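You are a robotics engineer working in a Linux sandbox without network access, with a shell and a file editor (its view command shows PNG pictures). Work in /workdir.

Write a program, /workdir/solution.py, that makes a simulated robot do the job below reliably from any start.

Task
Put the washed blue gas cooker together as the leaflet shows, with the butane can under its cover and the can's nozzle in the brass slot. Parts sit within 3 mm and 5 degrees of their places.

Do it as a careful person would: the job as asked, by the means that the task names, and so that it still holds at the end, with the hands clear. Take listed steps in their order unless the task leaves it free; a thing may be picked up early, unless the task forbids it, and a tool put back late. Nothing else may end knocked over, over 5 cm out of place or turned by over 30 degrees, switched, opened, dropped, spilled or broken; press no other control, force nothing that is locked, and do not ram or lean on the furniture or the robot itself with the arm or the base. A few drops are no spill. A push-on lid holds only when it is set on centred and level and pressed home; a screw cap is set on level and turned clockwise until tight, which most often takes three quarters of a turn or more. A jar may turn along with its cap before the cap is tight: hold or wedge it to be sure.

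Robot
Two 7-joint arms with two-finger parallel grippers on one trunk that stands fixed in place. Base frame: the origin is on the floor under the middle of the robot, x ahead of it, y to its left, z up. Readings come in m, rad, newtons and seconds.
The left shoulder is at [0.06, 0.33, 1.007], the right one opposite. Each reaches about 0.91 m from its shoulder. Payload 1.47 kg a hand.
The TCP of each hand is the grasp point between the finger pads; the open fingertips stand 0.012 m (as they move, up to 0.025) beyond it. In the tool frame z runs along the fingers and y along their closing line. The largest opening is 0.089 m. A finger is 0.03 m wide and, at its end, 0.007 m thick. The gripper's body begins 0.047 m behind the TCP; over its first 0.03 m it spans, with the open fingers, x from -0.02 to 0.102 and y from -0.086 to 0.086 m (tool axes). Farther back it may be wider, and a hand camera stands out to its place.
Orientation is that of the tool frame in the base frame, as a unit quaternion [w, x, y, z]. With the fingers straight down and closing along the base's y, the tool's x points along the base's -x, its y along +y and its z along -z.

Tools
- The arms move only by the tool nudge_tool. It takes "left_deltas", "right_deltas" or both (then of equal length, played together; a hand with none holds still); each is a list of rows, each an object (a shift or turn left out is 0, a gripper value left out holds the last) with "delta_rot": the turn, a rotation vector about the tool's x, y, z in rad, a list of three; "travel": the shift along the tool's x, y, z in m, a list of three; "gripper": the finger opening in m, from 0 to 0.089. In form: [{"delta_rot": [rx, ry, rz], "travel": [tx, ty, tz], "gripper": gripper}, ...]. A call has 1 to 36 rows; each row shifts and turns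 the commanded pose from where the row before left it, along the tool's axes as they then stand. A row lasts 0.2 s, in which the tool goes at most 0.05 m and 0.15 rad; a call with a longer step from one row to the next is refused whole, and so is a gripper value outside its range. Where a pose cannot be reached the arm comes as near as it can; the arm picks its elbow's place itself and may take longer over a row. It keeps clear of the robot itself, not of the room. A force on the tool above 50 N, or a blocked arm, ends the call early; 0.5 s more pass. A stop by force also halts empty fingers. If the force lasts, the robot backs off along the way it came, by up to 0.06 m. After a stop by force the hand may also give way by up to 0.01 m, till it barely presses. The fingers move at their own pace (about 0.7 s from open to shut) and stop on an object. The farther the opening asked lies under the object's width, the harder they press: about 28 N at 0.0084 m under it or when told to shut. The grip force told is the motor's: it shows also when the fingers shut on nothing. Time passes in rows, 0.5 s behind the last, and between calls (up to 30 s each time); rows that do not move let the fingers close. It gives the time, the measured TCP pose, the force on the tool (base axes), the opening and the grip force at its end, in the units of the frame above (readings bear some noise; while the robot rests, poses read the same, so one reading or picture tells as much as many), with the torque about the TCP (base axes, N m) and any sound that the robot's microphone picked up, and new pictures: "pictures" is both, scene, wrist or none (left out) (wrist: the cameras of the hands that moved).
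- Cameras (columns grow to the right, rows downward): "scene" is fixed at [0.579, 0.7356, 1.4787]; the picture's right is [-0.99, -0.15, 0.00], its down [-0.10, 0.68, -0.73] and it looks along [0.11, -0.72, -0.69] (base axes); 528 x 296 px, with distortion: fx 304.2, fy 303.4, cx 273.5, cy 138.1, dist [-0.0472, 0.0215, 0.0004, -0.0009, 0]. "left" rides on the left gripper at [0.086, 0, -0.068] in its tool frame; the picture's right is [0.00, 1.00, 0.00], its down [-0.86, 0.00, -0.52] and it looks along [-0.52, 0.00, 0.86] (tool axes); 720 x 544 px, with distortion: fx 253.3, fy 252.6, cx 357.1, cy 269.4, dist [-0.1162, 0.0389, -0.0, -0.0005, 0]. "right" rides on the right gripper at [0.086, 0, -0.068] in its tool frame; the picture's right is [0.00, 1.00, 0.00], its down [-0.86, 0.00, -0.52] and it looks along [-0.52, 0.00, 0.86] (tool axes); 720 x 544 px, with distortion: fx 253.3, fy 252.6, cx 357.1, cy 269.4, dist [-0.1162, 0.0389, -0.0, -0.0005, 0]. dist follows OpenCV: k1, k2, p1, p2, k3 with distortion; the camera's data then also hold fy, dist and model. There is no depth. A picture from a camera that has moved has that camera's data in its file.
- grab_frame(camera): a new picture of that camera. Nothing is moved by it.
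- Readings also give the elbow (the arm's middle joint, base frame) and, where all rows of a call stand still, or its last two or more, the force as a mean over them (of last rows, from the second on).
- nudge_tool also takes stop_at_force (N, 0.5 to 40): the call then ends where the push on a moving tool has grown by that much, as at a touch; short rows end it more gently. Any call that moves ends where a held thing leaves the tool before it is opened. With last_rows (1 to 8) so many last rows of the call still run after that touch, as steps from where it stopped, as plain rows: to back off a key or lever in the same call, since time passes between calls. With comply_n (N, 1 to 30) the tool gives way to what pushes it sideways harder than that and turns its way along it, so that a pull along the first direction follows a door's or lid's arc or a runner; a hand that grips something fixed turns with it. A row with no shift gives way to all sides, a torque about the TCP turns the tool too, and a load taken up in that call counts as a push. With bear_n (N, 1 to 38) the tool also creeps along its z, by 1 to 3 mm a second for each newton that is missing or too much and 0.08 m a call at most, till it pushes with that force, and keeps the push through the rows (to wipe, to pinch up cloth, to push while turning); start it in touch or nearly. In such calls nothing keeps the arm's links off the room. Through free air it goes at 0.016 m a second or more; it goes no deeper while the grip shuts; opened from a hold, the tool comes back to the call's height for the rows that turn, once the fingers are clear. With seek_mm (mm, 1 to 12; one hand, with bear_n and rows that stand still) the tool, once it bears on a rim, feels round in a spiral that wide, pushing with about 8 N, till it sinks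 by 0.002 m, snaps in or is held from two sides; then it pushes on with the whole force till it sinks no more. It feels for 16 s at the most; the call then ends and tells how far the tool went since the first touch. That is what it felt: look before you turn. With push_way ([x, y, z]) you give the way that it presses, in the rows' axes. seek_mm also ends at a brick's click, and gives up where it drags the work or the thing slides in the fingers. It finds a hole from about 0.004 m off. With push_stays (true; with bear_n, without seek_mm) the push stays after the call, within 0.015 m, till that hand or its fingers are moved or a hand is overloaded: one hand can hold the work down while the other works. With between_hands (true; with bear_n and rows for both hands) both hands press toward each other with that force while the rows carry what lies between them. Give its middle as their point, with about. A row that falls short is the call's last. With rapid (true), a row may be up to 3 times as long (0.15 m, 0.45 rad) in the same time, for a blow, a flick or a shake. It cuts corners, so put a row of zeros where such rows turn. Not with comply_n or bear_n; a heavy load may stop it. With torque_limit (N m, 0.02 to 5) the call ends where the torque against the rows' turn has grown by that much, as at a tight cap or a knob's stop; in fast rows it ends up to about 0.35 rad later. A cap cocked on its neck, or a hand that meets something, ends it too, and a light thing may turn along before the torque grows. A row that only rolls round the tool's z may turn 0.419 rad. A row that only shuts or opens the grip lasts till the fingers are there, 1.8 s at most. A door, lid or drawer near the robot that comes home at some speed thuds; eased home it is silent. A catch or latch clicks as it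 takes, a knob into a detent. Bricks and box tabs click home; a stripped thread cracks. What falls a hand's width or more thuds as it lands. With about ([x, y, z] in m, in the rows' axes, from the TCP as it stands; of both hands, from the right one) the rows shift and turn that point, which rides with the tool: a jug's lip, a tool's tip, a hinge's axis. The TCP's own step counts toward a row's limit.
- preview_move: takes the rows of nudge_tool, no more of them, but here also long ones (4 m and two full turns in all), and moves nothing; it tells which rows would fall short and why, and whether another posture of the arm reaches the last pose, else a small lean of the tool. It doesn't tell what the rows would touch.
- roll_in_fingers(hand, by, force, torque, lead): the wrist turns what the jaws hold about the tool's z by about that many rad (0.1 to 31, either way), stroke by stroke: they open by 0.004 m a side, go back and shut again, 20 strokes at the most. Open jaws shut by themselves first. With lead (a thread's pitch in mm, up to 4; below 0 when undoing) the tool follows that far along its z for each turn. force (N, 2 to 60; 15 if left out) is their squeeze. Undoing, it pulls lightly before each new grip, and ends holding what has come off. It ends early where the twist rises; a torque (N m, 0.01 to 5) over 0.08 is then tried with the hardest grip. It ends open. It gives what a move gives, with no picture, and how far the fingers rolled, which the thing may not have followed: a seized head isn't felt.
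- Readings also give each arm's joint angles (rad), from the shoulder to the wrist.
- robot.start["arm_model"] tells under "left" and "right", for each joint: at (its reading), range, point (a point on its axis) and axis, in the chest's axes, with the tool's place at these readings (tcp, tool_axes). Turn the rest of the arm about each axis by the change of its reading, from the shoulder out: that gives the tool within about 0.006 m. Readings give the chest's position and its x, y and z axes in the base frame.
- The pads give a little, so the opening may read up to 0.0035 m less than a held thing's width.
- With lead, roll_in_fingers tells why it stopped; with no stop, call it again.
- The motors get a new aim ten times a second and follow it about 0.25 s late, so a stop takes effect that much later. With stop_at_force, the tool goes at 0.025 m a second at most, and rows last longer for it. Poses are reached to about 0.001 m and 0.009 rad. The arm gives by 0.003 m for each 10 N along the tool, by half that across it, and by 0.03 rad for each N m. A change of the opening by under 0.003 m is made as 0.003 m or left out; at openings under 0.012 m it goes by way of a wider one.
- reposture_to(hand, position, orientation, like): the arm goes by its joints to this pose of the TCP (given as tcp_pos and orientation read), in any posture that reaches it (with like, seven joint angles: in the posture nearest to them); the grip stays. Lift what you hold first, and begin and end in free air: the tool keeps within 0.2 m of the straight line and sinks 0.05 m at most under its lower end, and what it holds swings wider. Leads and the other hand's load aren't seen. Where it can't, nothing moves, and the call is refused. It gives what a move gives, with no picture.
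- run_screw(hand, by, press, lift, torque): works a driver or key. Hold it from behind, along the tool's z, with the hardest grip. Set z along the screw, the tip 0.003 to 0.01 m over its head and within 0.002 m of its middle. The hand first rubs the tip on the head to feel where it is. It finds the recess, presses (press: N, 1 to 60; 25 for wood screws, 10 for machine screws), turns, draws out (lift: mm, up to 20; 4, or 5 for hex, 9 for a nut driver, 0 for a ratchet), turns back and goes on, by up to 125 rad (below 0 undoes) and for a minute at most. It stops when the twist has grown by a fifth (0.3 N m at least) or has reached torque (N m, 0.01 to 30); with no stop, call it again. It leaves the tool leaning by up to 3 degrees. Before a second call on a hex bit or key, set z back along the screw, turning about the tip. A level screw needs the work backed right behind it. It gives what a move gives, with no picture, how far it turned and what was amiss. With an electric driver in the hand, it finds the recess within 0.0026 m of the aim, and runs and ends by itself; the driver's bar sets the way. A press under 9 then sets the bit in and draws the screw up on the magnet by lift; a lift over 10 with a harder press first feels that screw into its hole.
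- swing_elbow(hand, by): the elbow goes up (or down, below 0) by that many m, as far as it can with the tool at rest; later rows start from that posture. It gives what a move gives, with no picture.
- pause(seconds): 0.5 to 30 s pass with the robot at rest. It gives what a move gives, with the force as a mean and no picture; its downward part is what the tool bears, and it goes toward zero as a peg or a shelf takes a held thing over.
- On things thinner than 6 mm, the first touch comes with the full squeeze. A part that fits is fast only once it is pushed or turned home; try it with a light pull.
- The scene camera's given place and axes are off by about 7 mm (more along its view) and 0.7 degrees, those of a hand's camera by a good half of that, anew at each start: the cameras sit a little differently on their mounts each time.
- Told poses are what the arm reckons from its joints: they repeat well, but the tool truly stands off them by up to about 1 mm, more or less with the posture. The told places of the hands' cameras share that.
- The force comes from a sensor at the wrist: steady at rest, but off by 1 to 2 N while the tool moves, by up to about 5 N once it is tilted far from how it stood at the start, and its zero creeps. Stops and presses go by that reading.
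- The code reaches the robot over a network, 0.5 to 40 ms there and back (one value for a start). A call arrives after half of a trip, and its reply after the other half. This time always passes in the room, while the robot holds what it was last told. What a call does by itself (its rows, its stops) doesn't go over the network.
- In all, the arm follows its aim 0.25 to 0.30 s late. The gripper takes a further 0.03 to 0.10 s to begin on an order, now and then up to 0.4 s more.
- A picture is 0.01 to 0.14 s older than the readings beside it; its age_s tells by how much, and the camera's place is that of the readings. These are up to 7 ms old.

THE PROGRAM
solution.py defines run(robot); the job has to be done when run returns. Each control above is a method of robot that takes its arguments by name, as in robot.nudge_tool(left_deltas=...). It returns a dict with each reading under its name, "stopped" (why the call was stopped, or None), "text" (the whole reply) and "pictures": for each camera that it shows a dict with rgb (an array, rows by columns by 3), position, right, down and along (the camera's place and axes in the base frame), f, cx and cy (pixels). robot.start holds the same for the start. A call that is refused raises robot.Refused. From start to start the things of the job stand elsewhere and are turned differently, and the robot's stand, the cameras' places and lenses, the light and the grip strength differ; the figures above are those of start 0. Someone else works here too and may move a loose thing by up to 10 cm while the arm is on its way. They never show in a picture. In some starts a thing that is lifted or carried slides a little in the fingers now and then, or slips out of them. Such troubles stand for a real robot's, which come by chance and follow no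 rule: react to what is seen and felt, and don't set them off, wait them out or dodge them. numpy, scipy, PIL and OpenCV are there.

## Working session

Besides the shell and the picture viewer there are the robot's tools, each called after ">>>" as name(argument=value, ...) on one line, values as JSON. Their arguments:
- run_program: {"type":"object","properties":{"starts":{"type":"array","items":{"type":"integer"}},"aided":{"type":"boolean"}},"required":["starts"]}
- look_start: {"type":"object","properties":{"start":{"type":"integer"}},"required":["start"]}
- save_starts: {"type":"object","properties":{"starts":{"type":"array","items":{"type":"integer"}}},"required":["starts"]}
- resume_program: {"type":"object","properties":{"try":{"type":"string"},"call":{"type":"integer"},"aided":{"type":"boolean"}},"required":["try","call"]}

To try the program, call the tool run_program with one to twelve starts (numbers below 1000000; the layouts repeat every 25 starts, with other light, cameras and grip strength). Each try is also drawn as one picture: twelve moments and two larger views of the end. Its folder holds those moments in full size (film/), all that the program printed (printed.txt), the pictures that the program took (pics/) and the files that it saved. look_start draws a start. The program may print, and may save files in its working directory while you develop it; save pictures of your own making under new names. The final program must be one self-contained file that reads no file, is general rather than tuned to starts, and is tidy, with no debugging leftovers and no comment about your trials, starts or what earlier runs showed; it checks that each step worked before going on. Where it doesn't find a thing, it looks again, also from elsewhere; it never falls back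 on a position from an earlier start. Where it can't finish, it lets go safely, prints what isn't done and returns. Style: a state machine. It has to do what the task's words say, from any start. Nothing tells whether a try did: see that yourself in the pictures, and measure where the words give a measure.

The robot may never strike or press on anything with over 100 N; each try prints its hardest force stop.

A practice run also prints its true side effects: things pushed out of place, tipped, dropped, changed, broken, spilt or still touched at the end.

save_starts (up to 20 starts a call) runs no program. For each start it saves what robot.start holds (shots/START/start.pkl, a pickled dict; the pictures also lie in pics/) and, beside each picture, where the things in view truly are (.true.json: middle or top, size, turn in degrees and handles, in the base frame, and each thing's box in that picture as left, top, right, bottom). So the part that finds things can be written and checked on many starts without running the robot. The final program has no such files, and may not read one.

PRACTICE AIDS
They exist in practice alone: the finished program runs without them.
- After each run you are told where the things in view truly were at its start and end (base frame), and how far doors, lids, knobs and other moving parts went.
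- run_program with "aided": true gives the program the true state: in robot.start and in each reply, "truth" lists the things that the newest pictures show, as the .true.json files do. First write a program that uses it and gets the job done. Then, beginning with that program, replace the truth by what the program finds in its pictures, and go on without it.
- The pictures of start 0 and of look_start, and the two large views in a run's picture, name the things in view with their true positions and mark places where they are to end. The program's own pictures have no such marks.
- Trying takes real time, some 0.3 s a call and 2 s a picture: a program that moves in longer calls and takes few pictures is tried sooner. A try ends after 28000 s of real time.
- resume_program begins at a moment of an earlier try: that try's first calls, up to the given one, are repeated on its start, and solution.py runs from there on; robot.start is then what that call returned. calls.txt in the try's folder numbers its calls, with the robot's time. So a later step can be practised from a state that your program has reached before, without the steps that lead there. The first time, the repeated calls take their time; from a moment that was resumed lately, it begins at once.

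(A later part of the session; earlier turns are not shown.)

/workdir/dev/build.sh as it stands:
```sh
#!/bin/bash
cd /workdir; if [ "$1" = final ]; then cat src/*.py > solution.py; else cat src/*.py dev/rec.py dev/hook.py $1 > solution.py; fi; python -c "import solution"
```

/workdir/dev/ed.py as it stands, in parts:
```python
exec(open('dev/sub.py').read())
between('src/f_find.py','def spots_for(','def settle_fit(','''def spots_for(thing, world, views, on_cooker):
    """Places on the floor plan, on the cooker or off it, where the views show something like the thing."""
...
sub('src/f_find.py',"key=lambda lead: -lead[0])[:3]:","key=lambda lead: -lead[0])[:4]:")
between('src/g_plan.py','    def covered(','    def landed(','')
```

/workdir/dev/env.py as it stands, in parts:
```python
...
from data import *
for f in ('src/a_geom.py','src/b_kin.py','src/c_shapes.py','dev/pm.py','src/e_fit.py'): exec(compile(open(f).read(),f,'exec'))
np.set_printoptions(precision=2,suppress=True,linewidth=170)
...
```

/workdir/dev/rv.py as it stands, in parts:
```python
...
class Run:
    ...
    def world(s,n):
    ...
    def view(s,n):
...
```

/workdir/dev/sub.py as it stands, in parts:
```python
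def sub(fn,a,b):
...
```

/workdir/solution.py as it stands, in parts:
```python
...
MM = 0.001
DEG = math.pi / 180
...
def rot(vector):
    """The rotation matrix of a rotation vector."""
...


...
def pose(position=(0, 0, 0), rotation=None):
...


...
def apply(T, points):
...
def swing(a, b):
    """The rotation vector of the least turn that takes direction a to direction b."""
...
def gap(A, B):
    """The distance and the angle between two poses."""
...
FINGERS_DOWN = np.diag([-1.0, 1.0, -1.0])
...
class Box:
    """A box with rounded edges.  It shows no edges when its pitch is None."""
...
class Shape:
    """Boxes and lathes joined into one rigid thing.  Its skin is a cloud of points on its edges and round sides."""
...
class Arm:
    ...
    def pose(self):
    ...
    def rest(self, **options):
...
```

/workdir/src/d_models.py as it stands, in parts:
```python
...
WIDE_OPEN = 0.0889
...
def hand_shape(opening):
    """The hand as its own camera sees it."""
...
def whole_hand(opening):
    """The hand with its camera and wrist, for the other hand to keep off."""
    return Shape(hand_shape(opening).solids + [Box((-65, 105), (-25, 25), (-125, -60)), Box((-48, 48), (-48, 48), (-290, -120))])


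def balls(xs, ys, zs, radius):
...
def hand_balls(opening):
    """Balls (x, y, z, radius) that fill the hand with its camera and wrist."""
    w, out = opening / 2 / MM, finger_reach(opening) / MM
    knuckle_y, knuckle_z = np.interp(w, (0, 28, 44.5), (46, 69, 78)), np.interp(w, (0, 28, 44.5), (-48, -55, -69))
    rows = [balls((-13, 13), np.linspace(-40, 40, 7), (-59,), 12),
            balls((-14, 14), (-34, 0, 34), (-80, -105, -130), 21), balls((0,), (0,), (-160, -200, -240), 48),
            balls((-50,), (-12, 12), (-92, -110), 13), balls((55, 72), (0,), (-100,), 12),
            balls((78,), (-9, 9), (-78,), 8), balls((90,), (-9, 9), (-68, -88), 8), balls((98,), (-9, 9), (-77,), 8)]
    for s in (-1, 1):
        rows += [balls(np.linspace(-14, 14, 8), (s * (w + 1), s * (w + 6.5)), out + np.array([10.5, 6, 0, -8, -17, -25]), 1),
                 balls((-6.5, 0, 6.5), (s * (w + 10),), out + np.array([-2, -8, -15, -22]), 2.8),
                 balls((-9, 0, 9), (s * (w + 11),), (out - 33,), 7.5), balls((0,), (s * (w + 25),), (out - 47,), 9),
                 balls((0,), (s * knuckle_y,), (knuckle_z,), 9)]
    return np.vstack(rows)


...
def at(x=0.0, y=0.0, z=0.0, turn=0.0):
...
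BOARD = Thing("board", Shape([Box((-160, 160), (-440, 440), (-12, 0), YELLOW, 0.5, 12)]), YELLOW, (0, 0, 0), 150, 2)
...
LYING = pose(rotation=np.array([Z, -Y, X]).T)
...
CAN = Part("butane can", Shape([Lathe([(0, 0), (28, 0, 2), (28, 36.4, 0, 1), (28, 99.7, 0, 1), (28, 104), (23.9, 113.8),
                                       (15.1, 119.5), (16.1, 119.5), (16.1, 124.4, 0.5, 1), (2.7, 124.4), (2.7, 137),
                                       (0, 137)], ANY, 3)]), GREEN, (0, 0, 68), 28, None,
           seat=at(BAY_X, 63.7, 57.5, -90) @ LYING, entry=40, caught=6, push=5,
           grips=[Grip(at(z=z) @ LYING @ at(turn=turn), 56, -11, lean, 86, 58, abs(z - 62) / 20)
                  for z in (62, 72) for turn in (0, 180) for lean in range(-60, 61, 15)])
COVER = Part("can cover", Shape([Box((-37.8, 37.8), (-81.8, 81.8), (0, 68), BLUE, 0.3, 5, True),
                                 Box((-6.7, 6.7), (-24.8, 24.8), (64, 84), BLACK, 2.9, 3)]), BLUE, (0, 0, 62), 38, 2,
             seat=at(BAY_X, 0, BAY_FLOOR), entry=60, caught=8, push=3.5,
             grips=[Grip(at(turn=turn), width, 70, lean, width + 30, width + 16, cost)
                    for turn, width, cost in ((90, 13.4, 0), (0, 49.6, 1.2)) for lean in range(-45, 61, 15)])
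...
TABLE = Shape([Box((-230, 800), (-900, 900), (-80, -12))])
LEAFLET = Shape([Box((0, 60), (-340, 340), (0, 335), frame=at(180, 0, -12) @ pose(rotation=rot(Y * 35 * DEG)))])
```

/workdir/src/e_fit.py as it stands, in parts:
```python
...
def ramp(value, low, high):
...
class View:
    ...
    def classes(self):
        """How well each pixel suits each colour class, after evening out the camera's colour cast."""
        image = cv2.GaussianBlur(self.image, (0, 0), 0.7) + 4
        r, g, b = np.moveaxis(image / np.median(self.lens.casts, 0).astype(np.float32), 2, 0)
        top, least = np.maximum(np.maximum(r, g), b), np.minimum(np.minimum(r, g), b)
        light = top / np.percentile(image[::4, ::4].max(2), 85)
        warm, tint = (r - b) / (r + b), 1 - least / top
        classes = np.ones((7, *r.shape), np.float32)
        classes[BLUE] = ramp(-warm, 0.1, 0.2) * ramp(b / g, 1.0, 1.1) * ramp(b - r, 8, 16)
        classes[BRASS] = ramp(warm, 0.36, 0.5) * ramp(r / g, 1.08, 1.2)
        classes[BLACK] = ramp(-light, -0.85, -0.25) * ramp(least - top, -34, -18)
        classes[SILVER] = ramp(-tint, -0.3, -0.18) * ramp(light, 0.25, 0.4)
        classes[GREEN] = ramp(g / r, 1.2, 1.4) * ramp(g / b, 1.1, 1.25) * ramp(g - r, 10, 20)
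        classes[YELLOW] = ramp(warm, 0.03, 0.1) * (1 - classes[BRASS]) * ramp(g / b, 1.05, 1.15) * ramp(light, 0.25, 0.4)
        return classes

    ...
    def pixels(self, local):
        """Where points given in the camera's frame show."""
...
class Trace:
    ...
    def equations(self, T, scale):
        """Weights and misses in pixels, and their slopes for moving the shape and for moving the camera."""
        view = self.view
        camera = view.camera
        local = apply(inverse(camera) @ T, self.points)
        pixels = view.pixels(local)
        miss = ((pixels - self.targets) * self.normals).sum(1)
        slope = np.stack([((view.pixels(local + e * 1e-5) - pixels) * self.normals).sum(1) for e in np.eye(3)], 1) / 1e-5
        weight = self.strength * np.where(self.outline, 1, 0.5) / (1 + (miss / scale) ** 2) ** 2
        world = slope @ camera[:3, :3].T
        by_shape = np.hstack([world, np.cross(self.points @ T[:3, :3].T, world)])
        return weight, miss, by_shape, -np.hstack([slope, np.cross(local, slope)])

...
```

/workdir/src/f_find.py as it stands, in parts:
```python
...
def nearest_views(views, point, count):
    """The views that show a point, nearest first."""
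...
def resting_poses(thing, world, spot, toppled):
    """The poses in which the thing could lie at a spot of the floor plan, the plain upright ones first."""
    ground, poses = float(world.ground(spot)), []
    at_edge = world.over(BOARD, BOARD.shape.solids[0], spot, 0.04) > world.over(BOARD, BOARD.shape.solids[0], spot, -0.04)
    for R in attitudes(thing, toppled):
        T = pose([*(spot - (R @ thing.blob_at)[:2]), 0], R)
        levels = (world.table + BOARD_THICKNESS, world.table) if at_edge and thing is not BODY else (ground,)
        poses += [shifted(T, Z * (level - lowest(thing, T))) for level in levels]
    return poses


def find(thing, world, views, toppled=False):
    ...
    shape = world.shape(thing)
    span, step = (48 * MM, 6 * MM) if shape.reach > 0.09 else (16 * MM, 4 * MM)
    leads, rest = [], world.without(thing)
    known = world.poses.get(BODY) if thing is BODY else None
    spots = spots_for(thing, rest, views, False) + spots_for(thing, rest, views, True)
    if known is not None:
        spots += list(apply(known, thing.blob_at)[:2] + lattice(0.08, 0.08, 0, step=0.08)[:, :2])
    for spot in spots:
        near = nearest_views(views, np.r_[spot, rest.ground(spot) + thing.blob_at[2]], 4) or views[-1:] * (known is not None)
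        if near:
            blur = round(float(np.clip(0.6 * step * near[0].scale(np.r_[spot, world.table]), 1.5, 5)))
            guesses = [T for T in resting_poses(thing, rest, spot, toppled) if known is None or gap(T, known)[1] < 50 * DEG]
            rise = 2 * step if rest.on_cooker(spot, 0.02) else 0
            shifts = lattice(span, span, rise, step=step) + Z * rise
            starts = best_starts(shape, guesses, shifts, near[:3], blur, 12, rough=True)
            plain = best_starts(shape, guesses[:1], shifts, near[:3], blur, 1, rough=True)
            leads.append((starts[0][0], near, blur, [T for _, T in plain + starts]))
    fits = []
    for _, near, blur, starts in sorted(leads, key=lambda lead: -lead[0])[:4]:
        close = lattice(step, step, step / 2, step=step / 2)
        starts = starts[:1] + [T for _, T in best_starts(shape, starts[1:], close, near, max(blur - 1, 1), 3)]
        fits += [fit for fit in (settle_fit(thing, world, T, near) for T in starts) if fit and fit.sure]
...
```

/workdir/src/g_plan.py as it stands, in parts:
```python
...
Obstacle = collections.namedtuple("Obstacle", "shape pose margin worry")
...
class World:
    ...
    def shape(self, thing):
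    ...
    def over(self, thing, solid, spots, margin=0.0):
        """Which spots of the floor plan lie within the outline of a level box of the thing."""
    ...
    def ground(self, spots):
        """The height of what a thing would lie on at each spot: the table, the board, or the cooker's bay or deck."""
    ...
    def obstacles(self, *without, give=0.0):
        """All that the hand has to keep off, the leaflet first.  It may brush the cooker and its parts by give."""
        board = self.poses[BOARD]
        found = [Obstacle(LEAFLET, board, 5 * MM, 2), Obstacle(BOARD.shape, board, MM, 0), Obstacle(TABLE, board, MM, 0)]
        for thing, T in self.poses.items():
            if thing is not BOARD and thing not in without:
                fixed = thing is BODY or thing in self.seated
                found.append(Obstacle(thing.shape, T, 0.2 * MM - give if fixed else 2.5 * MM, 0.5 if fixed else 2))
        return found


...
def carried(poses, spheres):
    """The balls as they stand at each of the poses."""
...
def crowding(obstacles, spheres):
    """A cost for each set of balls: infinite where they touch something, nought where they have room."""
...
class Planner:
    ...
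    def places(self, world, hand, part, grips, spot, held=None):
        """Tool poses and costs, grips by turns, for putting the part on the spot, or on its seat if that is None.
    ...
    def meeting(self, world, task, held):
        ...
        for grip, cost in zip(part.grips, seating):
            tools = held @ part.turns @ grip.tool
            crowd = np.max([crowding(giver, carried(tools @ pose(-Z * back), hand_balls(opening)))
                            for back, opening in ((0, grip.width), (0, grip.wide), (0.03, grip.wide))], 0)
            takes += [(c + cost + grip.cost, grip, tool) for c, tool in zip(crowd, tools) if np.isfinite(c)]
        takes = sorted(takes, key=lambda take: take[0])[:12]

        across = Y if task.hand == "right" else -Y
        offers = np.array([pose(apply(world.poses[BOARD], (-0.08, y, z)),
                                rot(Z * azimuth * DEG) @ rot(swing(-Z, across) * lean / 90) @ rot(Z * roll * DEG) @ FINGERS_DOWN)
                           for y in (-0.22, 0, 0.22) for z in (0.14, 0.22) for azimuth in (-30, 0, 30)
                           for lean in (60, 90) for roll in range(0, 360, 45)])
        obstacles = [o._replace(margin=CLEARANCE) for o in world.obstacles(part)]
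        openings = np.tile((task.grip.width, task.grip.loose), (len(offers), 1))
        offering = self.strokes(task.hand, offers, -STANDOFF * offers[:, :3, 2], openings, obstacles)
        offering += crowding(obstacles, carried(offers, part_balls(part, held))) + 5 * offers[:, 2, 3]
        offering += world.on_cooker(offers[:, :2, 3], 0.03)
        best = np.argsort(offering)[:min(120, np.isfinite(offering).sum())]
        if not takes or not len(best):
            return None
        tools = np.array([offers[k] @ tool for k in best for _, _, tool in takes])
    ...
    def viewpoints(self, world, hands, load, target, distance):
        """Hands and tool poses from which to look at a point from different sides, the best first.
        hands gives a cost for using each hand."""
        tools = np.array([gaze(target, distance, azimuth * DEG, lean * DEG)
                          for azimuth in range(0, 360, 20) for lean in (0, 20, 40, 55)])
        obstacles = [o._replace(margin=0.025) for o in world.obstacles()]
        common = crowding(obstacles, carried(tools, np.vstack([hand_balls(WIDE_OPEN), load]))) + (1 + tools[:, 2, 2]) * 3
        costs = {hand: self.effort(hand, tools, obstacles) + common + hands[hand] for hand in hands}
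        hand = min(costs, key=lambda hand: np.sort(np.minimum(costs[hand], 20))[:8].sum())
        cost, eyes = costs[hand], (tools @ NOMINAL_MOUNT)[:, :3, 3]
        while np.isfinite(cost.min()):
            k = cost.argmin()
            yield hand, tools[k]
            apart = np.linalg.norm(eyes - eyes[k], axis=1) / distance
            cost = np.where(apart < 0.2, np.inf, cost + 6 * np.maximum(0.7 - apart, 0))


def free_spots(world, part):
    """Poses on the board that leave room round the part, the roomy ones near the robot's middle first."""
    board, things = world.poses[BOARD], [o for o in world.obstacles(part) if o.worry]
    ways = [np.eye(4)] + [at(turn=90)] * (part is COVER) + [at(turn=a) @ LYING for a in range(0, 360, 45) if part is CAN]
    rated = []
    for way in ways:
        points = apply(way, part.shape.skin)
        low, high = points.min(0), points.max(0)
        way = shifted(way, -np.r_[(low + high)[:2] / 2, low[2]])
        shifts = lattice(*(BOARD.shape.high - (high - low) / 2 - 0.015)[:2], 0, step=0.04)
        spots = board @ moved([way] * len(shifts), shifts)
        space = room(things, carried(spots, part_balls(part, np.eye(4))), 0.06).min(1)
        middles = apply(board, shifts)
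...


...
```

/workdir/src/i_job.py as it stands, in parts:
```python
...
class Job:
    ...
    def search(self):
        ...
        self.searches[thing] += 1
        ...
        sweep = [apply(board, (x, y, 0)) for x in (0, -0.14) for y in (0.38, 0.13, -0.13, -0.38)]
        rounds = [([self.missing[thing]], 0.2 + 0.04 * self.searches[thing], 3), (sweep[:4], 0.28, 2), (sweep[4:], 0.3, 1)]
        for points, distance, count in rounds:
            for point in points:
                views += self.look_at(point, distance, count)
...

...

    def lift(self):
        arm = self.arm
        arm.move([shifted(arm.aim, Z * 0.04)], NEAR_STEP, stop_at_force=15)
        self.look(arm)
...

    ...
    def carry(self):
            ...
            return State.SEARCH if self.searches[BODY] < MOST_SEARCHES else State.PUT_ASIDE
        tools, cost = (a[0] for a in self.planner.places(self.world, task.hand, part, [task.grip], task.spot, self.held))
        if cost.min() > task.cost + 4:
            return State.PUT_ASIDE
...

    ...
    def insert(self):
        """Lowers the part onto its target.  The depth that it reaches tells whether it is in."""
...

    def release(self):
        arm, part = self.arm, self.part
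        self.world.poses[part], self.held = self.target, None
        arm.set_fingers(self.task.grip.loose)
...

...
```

```bash
cd /workdir && cp -r src src_bak_2055 && python - <<'E'
import sys; sys.path.insert(0,'dev')
from sub import sub
sub('src/d_models.py','''    return Shape(hand_shape(opening).solids + [Box((-65, 105), (-25, 25), (-125, -60)), Box((-48, 48), (-48, 48), (-290, -120))])
''','''    camera, wrist = Box((-65, 105), (-25, 25), (-125, -60)), Box((-48, 48), (-48, 48), (-290, -120))
    return Shape(hand_shape(opening).solids + [camera, wrist])
''')
sub('src/d_models.py','''        rows += [balls(np.linspace(-14, 14, 8), (s * (w + 1), s * (w + 6.5)), out + np.array([10.5, 6, 0, -8, -17, -25]), 1),
''','''        pad = out + np.array([10.5, 6, 0, -8, -17, -25])
        rows += [balls(np.linspace(-14, 14, 8), (s * (w + 1), s * (w + 6.5)), pad, 1),
''')
sub('src/e_fit.py','''        classes = np.ones((7, *r.shape), np.float32)
''','''        classes, lit = np.ones((7, *r.shape), np.float32), ramp(light, 0.25, 0.4)
''')
sub('src/e_fit.py','''ramp(-tint, -0.3, -0.18) * ramp(light, 0.25, 0.4)''','''ramp(-tint, -0.3, -0.18) * lit''')
sub('src/e_fit.py','''ramp(g / b, 1.05, 1.15) * ramp(light, 0.25, 0.4)''','''ramp(g / b, 1.05, 1.15) * lit''')
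sub('src/e_fit.py','''        slope = np.stack([((view.pixels(local + e * 1e-5) - pixels) * self.normals).sum(1) for e in np.eye(3)], 1) / 1e-5
''','''        moves = np.stack([view.pixels(local + axis * 1e-5) - pixels for axis in np.eye(3)], 1)
        slope = (moves * self.normals[:, None]).sum(2) / 1e-5
''')
sub('src/f_find.py','''    ground, poses = float(world.ground(spot)), []
    at_edge = world.over(BOARD, BOARD.shape.solids[0], spot, 0.04) > world.over(BOARD, BOARD.shape.solids[0], spot, -0.04)
''','''    ground, slab, poses = float(world.ground(spot)), BOARD.shape.solids[0], []
    at_edge = world.over(BOARD, slab, spot, 0.04) > world.over(BOARD, slab, spot, -0.04)
''')
sub('src/f_find.py','''        near = nearest_views(views, np.r_[spot, rest.ground(spot) + thing.blob_at[2]], 4) or views[-1:] * (known is not None)
''','''        blob = np.r_[spot, rest.ground(spot) + thing.blob_at[2]]
        near = nearest_views(views, blob, 4) or ([] if known is None else views[-1:])
''')
sub('src/f_find.py','''            guesses = [T for T in resting_poses(thing, rest, spot, toppled) if known is None or gap(T, known)[1] < 50 * DEG]
''','''            guesses = [T for T in resting_poses(thing, rest, spot, toppled)
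                       if known is None or gap(T, known)[1] < 50 * DEG]
''')
sub('src/g_plan.py','''        found = [Obstacle(LEAFLET, board, 5 * MM, 2), Obstacle(BOARD.shape, board, MM, 0), Obstacle(TABLE, board, MM, 0)]
''','''        found = [Obstacle(LEAFLET, board, 5 * MM, 2)] + [Obstacle(flat, board, MM, 0) for flat in (BOARD.shape, TABLE)]
''')
sub('src/g_plan.py','''        offers = np.array([pose(apply(world.poses[BOARD], (-0.08, y, z)),
                                rot(Z * azimuth * DEG) @ rot(swing(-Z, across) * lean / 90) @ rot(Z * roll * DEG) @ FINGERS_DOWN)
                           for y in (-0.22, 0, 0.22) for z in (0.14, 0.22) for azimuth in (-30, 0, 30)
                           for lean in (60, 90) for roll in range(0, 360, 45)])
''','''        ways = [rot(Z * azimuth * DEG) @ rot(swing(-Z, across) * lean / 90) @ rot(Z * roll * DEG) @ FINGERS_DOWN
                for azimuth in (-30, 0, 30) for lean in (60, 90) for roll in range(0, 360, 45)]
        offers = np.array([pose(apply(world.poses[BOARD], (-0.08, y, z)), R)
                           for y in (-0.22, 0, 0.22) for z in (0.14, 0.22) for R in ways])
''')
sub('src/g_plan.py','''        common = crowding(obstacles, carried(tools, np.vstack([hand_balls(WIDE_OPEN), load]))) + (1 + tools[:, 2, 2]) * 3
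''','''        spheres = np.vstack([hand_balls(WIDE_OPEN), load])
        common = crowding(obstacles, carried(tools, spheres)) + (1 + tools[:, 2, 2]) * 3
''')
sub('src/g_plan.py','''    ways = [np.eye(4)] + [at(turn=90)] * (part is COVER) + [at(turn=a) @ LYING for a in range(0, 360, 45) if part is CAN]
''','''    ways = [np.eye(4)] + {COVER: [at(turn=90)], CAN: [at(turn=a) @ LYING for a in range(0, 360, 45)]}.get(part, [])
''')
sub('src/i_job.py','''        rounds = [([self.missing[thing]], 0.2 + 0.04 * self.searches[thing], 3), (sweep[:4], 0.28, 2), (sweep[4:], 0.3, 1)]
        for points, distance, count in rounds:
''','''        close_by = [self.missing[thing]], 0.2 + 0.04 * self.searches[thing], 3
        for points, distance, count in (close_by, (sweep[:4], 0.28, 2), (sweep[4:], 0.3, 1)):
''')
sub('src/i_job.py','''        tools, cost = (a[0] for a in self.planner.places(self.world, task.hand, part, [task.grip], task.spot, self.held))
''','''        (tools,), (cost,) = self.planner.places(self.world, task.hand, part, [task.grip], task.spot, self.held)
''')
sub('src/i_job.py','''    def lift(self):
''','''    def lift(self):
        """Raises the part, and looks how it sits in the hand."""
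''')
sub('src/i_job.py','''    def release(self):
''','''    def release(self):
        """Lets go of the part and draws the hand clear."""
''')
E
awk 'length > 120 {print FILENAME":"FNR": "length}' src/*.py; dev/build.sh final && wc solution.py && grep -n "#" solution.py | grep -v "# ---" | head -40
```

```text
  2149  13920 111439 solution.py
200:# A shape gives the distance of points from its surface, and samples along its edges.  A sample is one row:
201:# a point on the core of a rounded edge, the edge's direction, the normals of its two faces, its radius,
202:# its colour, and whether it shows also where both faces are seen.  Shapes are written down in millimetres.
445:# The body's frame lies under the middle of its box: x points to the can's bay, -y to the front with the knob.
446:# A part's frame lies under its middle as it stands upright.
558:# The table under the board, and the room behind the board where the leaflet leans; both in the board's frame.
1109:ELBOW_ROOM = 0.225    # between a forearm and the column of the other arm
1119:        self.cooker = BODY.shape    # the body and the seated parts as one shape
1120:        self.stance = None          # how high and how level the body stands
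1600:MOST_INSERTIONS, MOST_LOCATINGS, MOST_SETBACKS = 4, 4, 4    # in one hold of a part
1621:        self.task = None      # the transfer in hand
1622:        self.held = None      # the pose of the held part in the tool's frame
1623:        self.turn = None      # in which of its like turns the held part is to be put down
1624:        self.origin = None    # where the held part was taken from
1625:        self.glimpses = []    # the latest views of the part that is to be taken next
1626:        self.missing = {}     # the things that are lost, and the points where they were last seen
1639:            except Exception as setback:    # whatever went wrong, the hands have to be freed and the scene looked at
```

>>> run_program(starts=[2000,2001,2002,2003,2004,2005,2006,2007,2008,2009,2010,2011])

```text
start 2000: the program ran to its end; ended at 447 s after 242 calls; force stops 0; side effects: none; picture: runs/029_start2000/film.png
truly, at the start (base frame, m): blue cooker body middle [0.69, -0.009, 0.793], turned -91.0 degrees; round drip pan middle [0.779, 0.223, 0.76], turned -91.0 degrees; black pan support middle [0.763, -0.246, 0.78], turned -91.0 degrees; silver burner cup middle [0.53, 0.054, 0.76], turned 78.0 degrees; brass flame ring middle [0.729, 0.388, 0.76], turned 160.0 degrees; black burner cap middle [0.644, 0.36, 0.759], turned 81.0 degrees; green butane can middle [0.631, -0.209, 0.82], turned 39.0 degrees; blue can cover middle [0.633, -0.368, 0.794], turned 84.0 degrees
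truly, at the end (base frame, m): blue cooker body middle [0.69, -0.009, 0.793], turned -91.0 degrees; round drip pan middle [0.701, 0.032, 0.826], turned -92.0 degrees; black pan support middle [0.7, 0.033, 0.849], turned -92.0 degrees; silver burner cup middle [0.699, 0.032, 0.833], turned -45.0 degrees; brass flame ring middle [0.699, 0.032, 0.847], turned 166.0 degrees; black burner cap middle [0.699, 0.033, 0.857], turned -179.0 degrees; blue can cover middle [0.696, -0.098, 0.82], turned -91.0 degrees
The drip pan is in place.
The silver cup is in place.
The brass ring is in place.
The black cap is in place.
The pan support is in place.
The butane can is in place.
The can cover is in place.
The cooker is put together.

start 2001: the program ran to its end; ended at 562 s after 316 calls; force stops 0; side effects: none; picture: runs/029_start2001/film.png
truly, at the start (base frame, m): blue cooker body middle [0.739, 0.117, 0.793], turned 2.0 degrees; round drip pan middle [0.785, 0.325, 0.76], turned -90.0 degrees; black pan support middle [0.754, -0.119, 0.78], turned -81.0 degrees; silver burner cup middle [0.53, 0.398, 0.761], turned -80.0 degrees; brass flame ring middle [0.71, 0.511, 0.76], turned 140.0 degrees; black burner cap middle [0.594, 0.546, 0.75], turned 154.0 degrees; green butane can middle [0.584, -0.117, 0.82], turned 101.0 degrees; blue can cover middle [0.721, -0.316, 0.794], turned 162.0 degrees; yellow prep board middle [0.71, 0.09, 0.746], turned -90.0 degrees
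truly, at the end (base frame, m): blue cooker body middle [0.676, 0.095, 0.793], turned 1.0 degrees; round drip pan middle [0.634, 0.103, 0.826], turned -111.0 degrees; black pan support middle [0.633, 0.103, 0.849], turned -89.0 degrees; silver burner cup middle [0.634, 0.103, 0.833], turned -32.0 degrees; brass flame ring middle [0.634, 0.103, 0.847], turned 164.0 degrees; black burner cap middle [0.634, 0.103, 0.857], turned 156.0 degrees; blue can cover middle [0.763, 0.105, 0.82], turned -179.0 degrees
The drip pan is in place.
The silver cup is in place.
The brass ring is in place.
The black cap is in place.
The pan support is in place.
The butane can is in place.
The can cover is in place.
The cooker is put together.

start 2002: the program ran to its end; ended at 454 s after 268 calls; force stops 0; side effects: none; picture: runs/029_start2002/film.png
truly, at the start (base frame, m): blue cooker body middle [0.552, -0.058, 0.793], turned -6.0 degrees; round drip pan middle [0.662, 0.179, 0.76], turned -77.0 degrees; black pan support middle [0.68, -0.295, 0.78], turned -90.0 degrees; silver burner cup middle [0.451, 0.155, 0.764], turned -57.0 degrees; brass flame ring middle [0.603, 0.335, 0.76], turned -176.0 degrees; black burner cap middle [0.513, 0.245, 0.759], turned -57.0 degrees; green butane can middle [0.507, -0.305, 0.82], turned 13.0 degrees; blue can cover middle [0.603, -0.465, 0.794], turned 3.0 degrees; yellow prep board middle [0.61, -0.06, 0.746], turned -90.0 degrees
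truly, at the end (base frame, m): blue cooker body middle [0.553, -0.057, 0.793], turned -6.0 degrees; round drip pan middle [0.513, -0.044, 0.826], turned -83.0 degrees; black pan support middle [0.513, -0.043, 0.849], turned -96.0 degrees; brass flame ring middle [0.512, -0.044, 0.847], turned -180.0 degrees; black burner cap middle [0.512, -0.044, 0.857], turned -57.0 degrees; blue can cover middle [0.642, -0.059, 0.82], turned -6.0 degrees
The drip pan is in place.
The silver cup is in place.
The brass ring is in place.
The black cap is in place.
The pan support is in place.
The butane can is in place.
The can cover is in place.
The cooker is put together.

start 2003: the program ran to its end; ended at 463 s after 273 calls; force stops 0; side effects: none; picture: runs/029_start2003/film.png
truly, at the start (base frame, m): blue cooker body middle [0.593, -0.021, 0.793], turned -91.0 degrees; round drip pan middle [0.68, 0.213, 0.76], turned -91.0 degrees; black pan support middle [0.67, -0.257, 0.78], turned -91.0 degrees; silver burner cup middle [0.449, 0.167, 0.764], turned 79.0 degrees; brass flame ring middle [0.533, 0.317, 0.76], turned 89.0 degrees; black burner cap middle [0.524, 0.431, 0.754], turned -127.0 degrees; green butane can middle [0.452, -0.246, 0.82], turned 77.0 degrees; blue can cover middle [0.578, -0.391, 0.794], turned -91.0 degrees; yellow prep board middle [0.602, -0.021, 0.746], turned -91.0 degrees
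truly, at the end (base frame, m): blue cooker body middle [0.593, -0.021, 0.793], turned -91.0 degrees; round drip pan middle [0.603, 0.021, 0.826], turned -85.0 degrees; black pan support middle [0.603, 0.02, 0.849], turned -1.0 degrees; black burner cap middle [0.602, 0.022, 0.857], turned -138.0 degrees; blue can cover middle [0.601, -0.11, 0.82], turned -91.0 degrees
The drip pan is in place.
The silver cup is in place.
The brass ring is in place.
The black cap is in place.
The pan support is in place.
The butane can is in place.
The can cover is in place.
The cooker is put together.

start 2004: the program ran to its end; ended at 588 s after 335 calls; force stops 0; side effects: none; picture: runs/029_start2004/film.png
truly, at the start (base frame, m): blue cooker body middle [0.679, 0.008, 0.793], turned 88.0 degrees; round drip pan middle [0.785, 0.225, 0.76], turned -90.0 degrees; black pan support middle [0.78, -0.245, 0.78], turned -90.0 degrees; silver burner cup middle [0.553, 0.358, 0.764], turned -176.0 degrees; brass flame ring middle [0.661, 0.264, 0.76], turned -87.0 degrees; black burner cap middle [0.653, 0.383, 0.759], turned 30.0 degrees; green butane can middle [0.665, -0.187, 0.82], turned 12.0 degrees; blue can cover middle [0.69, -0.42, 0.794], turned 150.0 degrees
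truly, at the end (base frame, m): blue cooker body middle [0.679, 0.008, 0.793], turned 88.0 degrees; round drip pan middle [0.669, -0.033, 0.826], turned -98.0 degrees; black pan support middle [0.669, -0.034, 0.849], turned -92.0 degrees; silver burner cup middle [0.669, -0.034, 0.833], turned -110.0 degrees; brass flame ring middle [0.669, -0.033, 0.847], turned -98.0 degrees; black burner cap middle [0.669, -0.033, 0.857], turned 24.0 degrees; green butane can middle [0.677, 0.096, 0.81], turned -92.0 degrees; blue can cover middle [0.673, 0.096, 0.82], turned 89.0 degrees
The drip pan is in place.
The silver cup is in place.
The brass ring is in place.
The black cap is in place.
The pan support is in place.
The butane can is in place.
The can cover is in place.
The cooker is put together.

start 2005: the program ran to its end; ended at 519 s after 298 calls; force stops 0; side effects: none; picture: runs/029_start2005/film.png
truly, at the start (base frame, m): blue cooker body middle [0.651, -0.11, 0.793], turned -90.0 degrees; round drip pan middle [0.735, 0.125, 0.76], turned -90.0 degrees; black pan support middle [0.742, -0.343, 0.78], turned 81.0 degrees; silver burner cup middle [0.503, -0.081, 0.764], turned 83.0 degrees; brass flame ring middle [0.538, 0.154, 0.76], turned -102.0 degrees; black burner cap middle [0.719, 0.27, 0.759], turned -65.0 degrees; green butane can middle [0.503, -0.165, 0.82], turned -9.0 degrees; blue can cover middle [0.567, -0.46, 0.794], turned -142.0 degrees; yellow prep board middle [0.66, -0.11, 0.746], turned -90.0 degrees
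truly, at the end (base frame, m): blue cooker body middle [0.651, -0.11, 0.793], turned -90.0 degrees; round drip pan middle [0.66, -0.068, 0.826], turned -87.0 degrees; black pan support middle [0.66, -0.068, 0.849], turned 90.0 degrees; silver burner cup middle [0.66, -0.068, 0.833], turned 84.0 degrees; brass flame ring middle [0.66, -0.068, 0.847], turned -103.0 degrees; black burner cap middle [0.66, -0.068, 0.857], turned -95.0 degrees; green butane can middle [0.655, -0.199, 0.81], turned 90.0 degrees; blue can cover middle [0.66, -0.198, 0.82], turned 90.0 degrees
The drip pan is in place.
The silver cup is in place.
The brass ring is in place.
The black cap is in place.
The pan support is in place.
The butane can is in place.
Setback in CARRY: the part has left the hand.
The can cover is in place.
The cooker is put together.

start 2006: the program ran to its end; ended at 525 s after 294 calls; force stops 0; side effects: none; picture: runs/029_start2006/film.png
truly, at the start (base frame, m): blue cooker body middle [0.675, 0.03, 0.793], turned 1.0 degrees; round drip pan middle [0.768, 0.287, 0.76], turned -91.0 degrees; black pan support middle [0.754, -0.183, 0.78], turned -91.0 degrees; silver burner cup middle [0.555, 0.247, 0.764], turned 84.0 degrees; brass flame ring middle [0.653, 0.348, 0.76], turned 75.0 degrees; black burner cap middle [0.607, 0.44, 0.759], turned -16.0 degrees; green butane can middle [0.579, -0.175, 0.82], turned 146.0 degrees; blue can cover middle [0.758, -0.352, 0.794], turned -109.0 degrees
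truly, at the end (base frame, m): blue cooker body middle [0.662, 0.033, 0.793], turned 1.0 degrees; round drip pan middle [0.621, 0.041, 0.826], turned -85.0 degrees; black pan support middle [0.621, 0.04, 0.849], turned -89.0 degrees; silver burner cup middle [0.62, 0.041, 0.833], turned 89.0 degrees; black burner cap middle [0.62, 0.041, 0.857], turned -22.0 degrees; blue can cover middle [0.751, 0.043, 0.82], turned -179.0 degrees
The drip pan is in place.
The silver cup is in place.
The brass ring is in place.
The black cap is in place.
The pan support is in place.
The butane can is in place.
The can cover is in place.
The cooker is put together.

start 2007: the program ran to its end; ended at 439 s after 259 calls; force stops 0; side effects: none; picture: runs/029_start2007/film.png
truly, at the start (base frame, m): blue cooker body middle [0.601, -0.01, 0.793], turned -90.0 degrees; round drip pan middle [0.652, 0.22, 0.76], turned 104.0 degrees; black pan support middle [0.68, -0.245, 0.78], turned -90.0 degrees; silver burner cup middle [0.429, 0.157, 0.761], turned -102.0 degrees; brass flame ring middle [0.623, 0.392, 0.76], turned 106.0 degrees; black burner cap middle [0.537, 0.421, 0.759], turned 117.0 degrees; green butane can middle [0.531, -0.227, 0.82], turned -41.0 degrees; blue can cover middle [0.501, -0.394, 0.794], turned 92.0 degrees; yellow prep board middle [0.61, -0.01, 0.746], turned -90.0 degrees
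truly, at the end (base frame, m): blue cooker body middle [0.601, -0.01, 0.793], turned -90.0 degrees; round drip pan middle [0.61, 0.032, 0.826], turned 104.0 degrees; black pan support middle [0.61, 0.032, 0.849], turned -90.0 degrees; silver burner cup middle [0.61, 0.032, 0.833], turned -162.0 degrees; brass flame ring middle [0.609, 0.033, 0.847], turned 106.0 degrees; black burner cap middle [0.609, 0.032, 0.857], turned 139.0 degrees; green butane can middle [0.604, -0.098, 0.81], turned 90.0 degrees; blue can cover middle [0.61, -0.098, 0.82], turned 90.0 degrees
The drip pan is in place.
The silver cup is in place.
The brass ring is in place.
The black cap is in place.
The pan support is in place.
The butane can is in place.
The can cover is in place.
The cooker is put together.

start 2008: the program ran to its end; ended at 506 s after 296 calls; force stops 0; side effects: none; picture: runs/029_start2008/film.png
truly, at the start (base frame, m): blue cooker body middle [0.651, -0.06, 0.793], turned -90.0 degrees; round drip pan middle [0.735, 0.175, 0.76], turned -90.0 degrees; black pan support middle [0.73, -0.295, 0.78], turned -90.0 degrees; silver burner cup middle [0.575, 0.12, 0.764], turned -90.0 degrees; brass flame ring middle [0.55, 0.218, 0.76], turned 143.0 degrees; black burner cap middle [0.548, 0.333, 0.759], turned -62.0 degrees; green butane can middle [0.566, -0.24, 0.82], turned -172.0 degrees; blue can cover middle [0.716, -0.463, 0.794], turned -113.0 degrees; yellow prep board middle [0.66, -0.06, 0.746], turned -90.0 degrees
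truly, at the end (base frame, m): blue cooker body middle [0.651, -0.06, 0.793], turned -90.0 degrees; round drip pan middle [0.66, -0.019, 0.826], turned -89.0 degrees; black pan support middle [0.66, -0.02, 0.849], turned 180.0 degrees; silver burner cup middle [0.66, -0.019, 0.833], turned -89.0 degrees; brass flame ring middle [0.659, -0.019, 0.847], turned -164.0 degrees; black burner cap middle [0.659, -0.019, 0.857], turned 18.0 degrees; green butane can middle [0.656, -0.147, 0.81], turned 90.0 degrees; blue can cover middle [0.66, -0.149, 0.82], turned -90.0 degrees
The drip pan is in place.
The silver cup is in place.
The brass ring is in place.
The black cap is in place.
The pan support is in place.
The butane can is in place.
The can cover is in place.
The cooker is put together.

start 2009: the program ran to its end; ended at 486 s after 275 calls; force stops 0; side effects: none; picture: runs/029_start2009/film.png
truly, at the start (base frame, m): blue cooker body middle [0.629, -0.068, 0.793], turned 22.0 degrees; round drip pan middle [0.735, 0.175, 0.76], turned -90.0 degrees; black pan support middle [0.73, -0.295, 0.78], turned -90.0 degrees; silver burner cup middle [0.53, 0.206, 0.764], turned -166.0 degrees; brass flame ring middle [0.53, 0.395, 0.755], turned 150.0 degrees; black burner cap middle [0.643, 0.313, 0.759], turned -4.0 degrees; green butane can middle [0.522, -0.268, 0.82], turned -78.0 degrees; blue can cover middle [0.686, -0.468, 0.794], turned 75.0 degrees; yellow prep board middle [0.66, -0.06, 0.746], turned -90.0 degrees
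truly, at the end (base frame, m): blue cooker body middle [0.629, -0.068, 0.793], turned 22.0 degrees; round drip pan middle [0.587, -0.075, 0.826], turned -87.0 degrees; black pan support middle [0.587, -0.075, 0.849], turned -68.0 degrees; silver burner cup middle [0.587, -0.075, 0.833], turned -171.0 degrees; brass flame ring middle [0.587, -0.075, 0.847], turned 141.0 degrees; black burner cap middle [0.587, -0.075, 0.857], turned 9.0 degrees; blue can cover middle [0.707, -0.028, 0.82], turned -158.0 degrees
The drip pan is in place.
The silver cup is in place.
The brass ring is in place.
The black cap is in place.
The pan support is in place.
The butane can is in place.
The can cover is in place.
The cooker is put together.

start 2010: the program ran to its end; ended at 536 s after 307 calls; force stops 0; side effects: none; picture: runs/029_start2010/film.png
truly, at the start (base frame, m): blue cooker body middle [0.647, 0.004, 0.793], turned -91.0 degrees; round drip pan middle [0.734, 0.238, 0.76], turned -91.0 degrees; black pan support middle [0.722, -0.232, 0.78], turned -91.0 degrees; silver burner cup middle [0.491, 0.378, 0.76], turned 169.0 degrees; brass flame ring middle [0.541, 0.286, 0.76], turned 37.0 degrees; black burner cap middle [0.607, 0.431, 0.759], turned 34.0 degrees; green butane can middle [0.527, -0.201, 0.82], turned -55.0 degrees; blue can cover middle [0.673, -0.404, 0.794], turned 147.0 degrees
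truly, at the end (base frame, m): blue cooker body middle [0.647, 0.004, 0.793], turned -91.0 degrees; round drip pan middle [0.656, 0.046, 0.826], turned -94.0 degrees; black pan support middle [0.657, 0.046, 0.849], turned -1.0 degrees; silver burner cup middle [0.656, 0.046, 0.833], turned -157.0 degrees; brass flame ring middle [0.656, 0.046, 0.847], turned 34.0 degrees; black burner cap middle [0.656, 0.046, 0.857], turned 41.0 degrees; blue can cover middle [0.654, -0.084, 0.82], turned 89.0 degrees
Setback in CARRY: the part has left the hand.
The drip pan is in place.
The silver cup is in place.
The brass ring is in place.
The black cap is in place.
The pan support is in place.
The butane can is in place.
The can cover is in place.
The cooker is put together.

start 2011: the program ran to its end; ended at 444 s after 246 calls; force stops 0; side effects: none; picture: runs/029_start2011/film.png
truly, at the start (base frame, m): blue cooker body middle [0.645, -0.056, 0.793], turned -91.0 degrees; round drip pan middle [0.733, 0.178, 0.76], turned -91.0 degrees; black pan support middle [0.721, -0.292, 0.78], turned -91.0 degrees; silver burner cup middle [0.506, 0.207, 0.764], turned 138.0 degrees; brass flame ring middle [0.566, 0.362, 0.76], turned -14.0 degrees; black burner cap middle [0.672, 0.312, 0.759], turned -7.0 degrees; green butane can middle [0.496, -0.268, 0.82], turned 92.0 degrees; blue can cover middle [0.535, -0.403, 0.794], turned 128.0 degrees; yellow prep board middle [0.654, -0.056, 0.746], turned -91.0 degrees
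truly, at the end (base frame, m): blue cooker body middle [0.645, -0.056, 0.793], turned -91.0 degrees; round drip pan middle [0.656, -0.014, 0.826], turned -98.0 degrees; black pan support middle [0.655, -0.014, 0.849], turned -91.0 degrees; silver burner cup middle [0.655, -0.014, 0.833], turned 57.0 degrees; brass flame ring middle [0.655, -0.014, 0.847], turned 68.0 degrees; black burner cap middle [0.656, -0.015, 0.857], turned -81.0 degrees; green butane can middle [0.648, -0.143, 0.81], turned -91.0 degrees; blue can cover middle [0.652, -0.144, 0.82], turned 89.0 degrees
The drip pan is in place.
The silver cup is in place.
The brass ring is in place.
The black cap is in place.
The pan support is in place.
The butane can is in place.
The can cover is in place.
The cooker is put together.
```

View /workdir/runs/029_start2005/film.png

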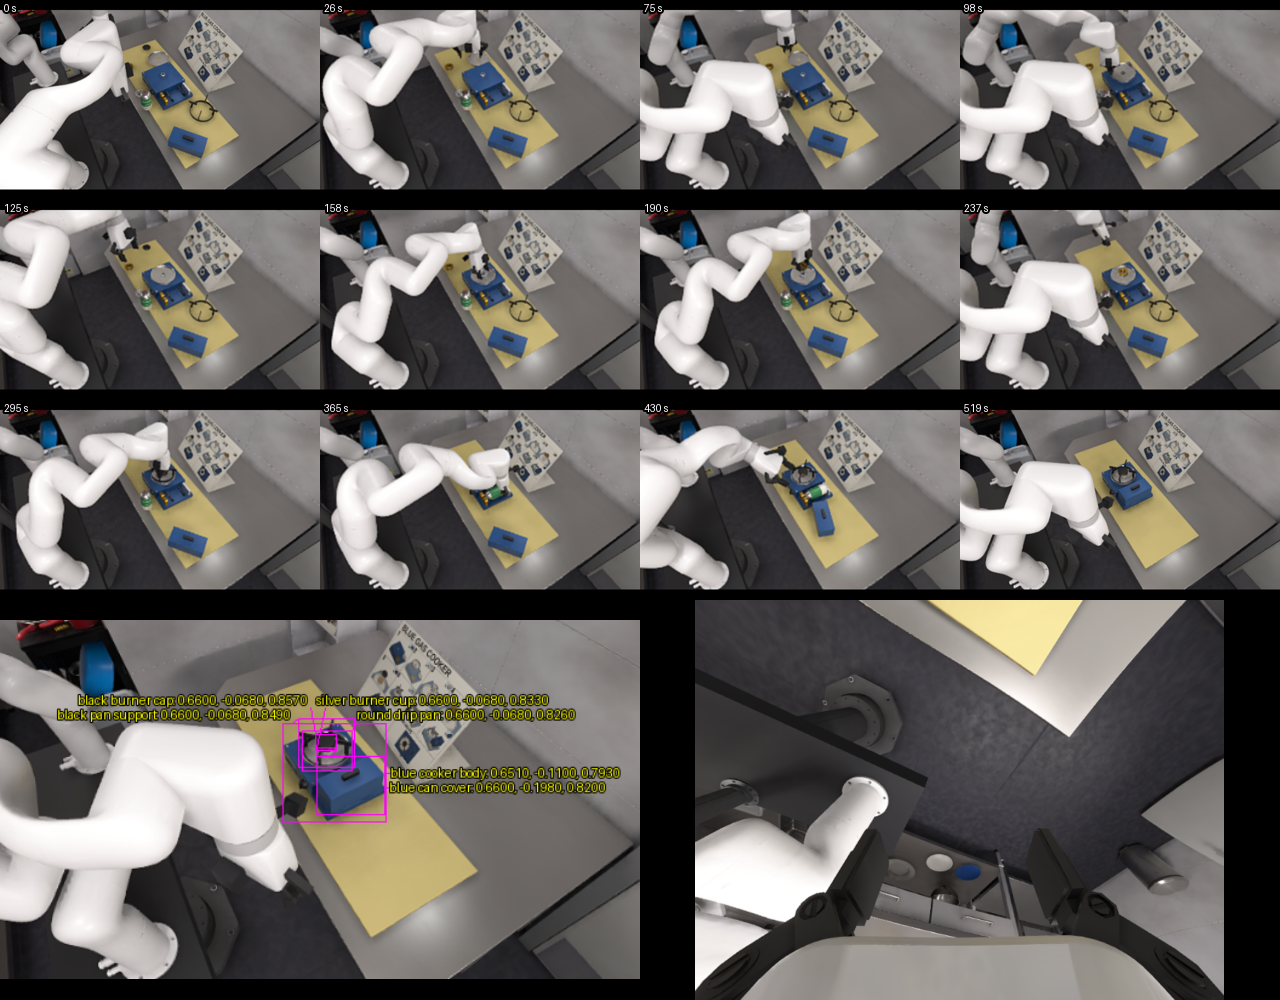

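```bash
cd /workdir && ls runs/029_start2005 runs/029_start2005/film && ls runs/029_start2005/pics | wc -l && du -sh runs && df -h . | tail -1
```

```text
runs/029_start2005:
calls.txt
film
film.png
pics
printed.txt
solution.py

runs/029_start2005/film:
00_0s.png
01_26s.png
02_75s.png
03_98s.png
04_125s.png
05_158s.png
06_190s.png
07_237s.png
08_295s.png
09_365s.png
10_430s.png
11_519s.png
124
2.8G	runs
/dev/vda        252G  4.9G   77G   6% /
```

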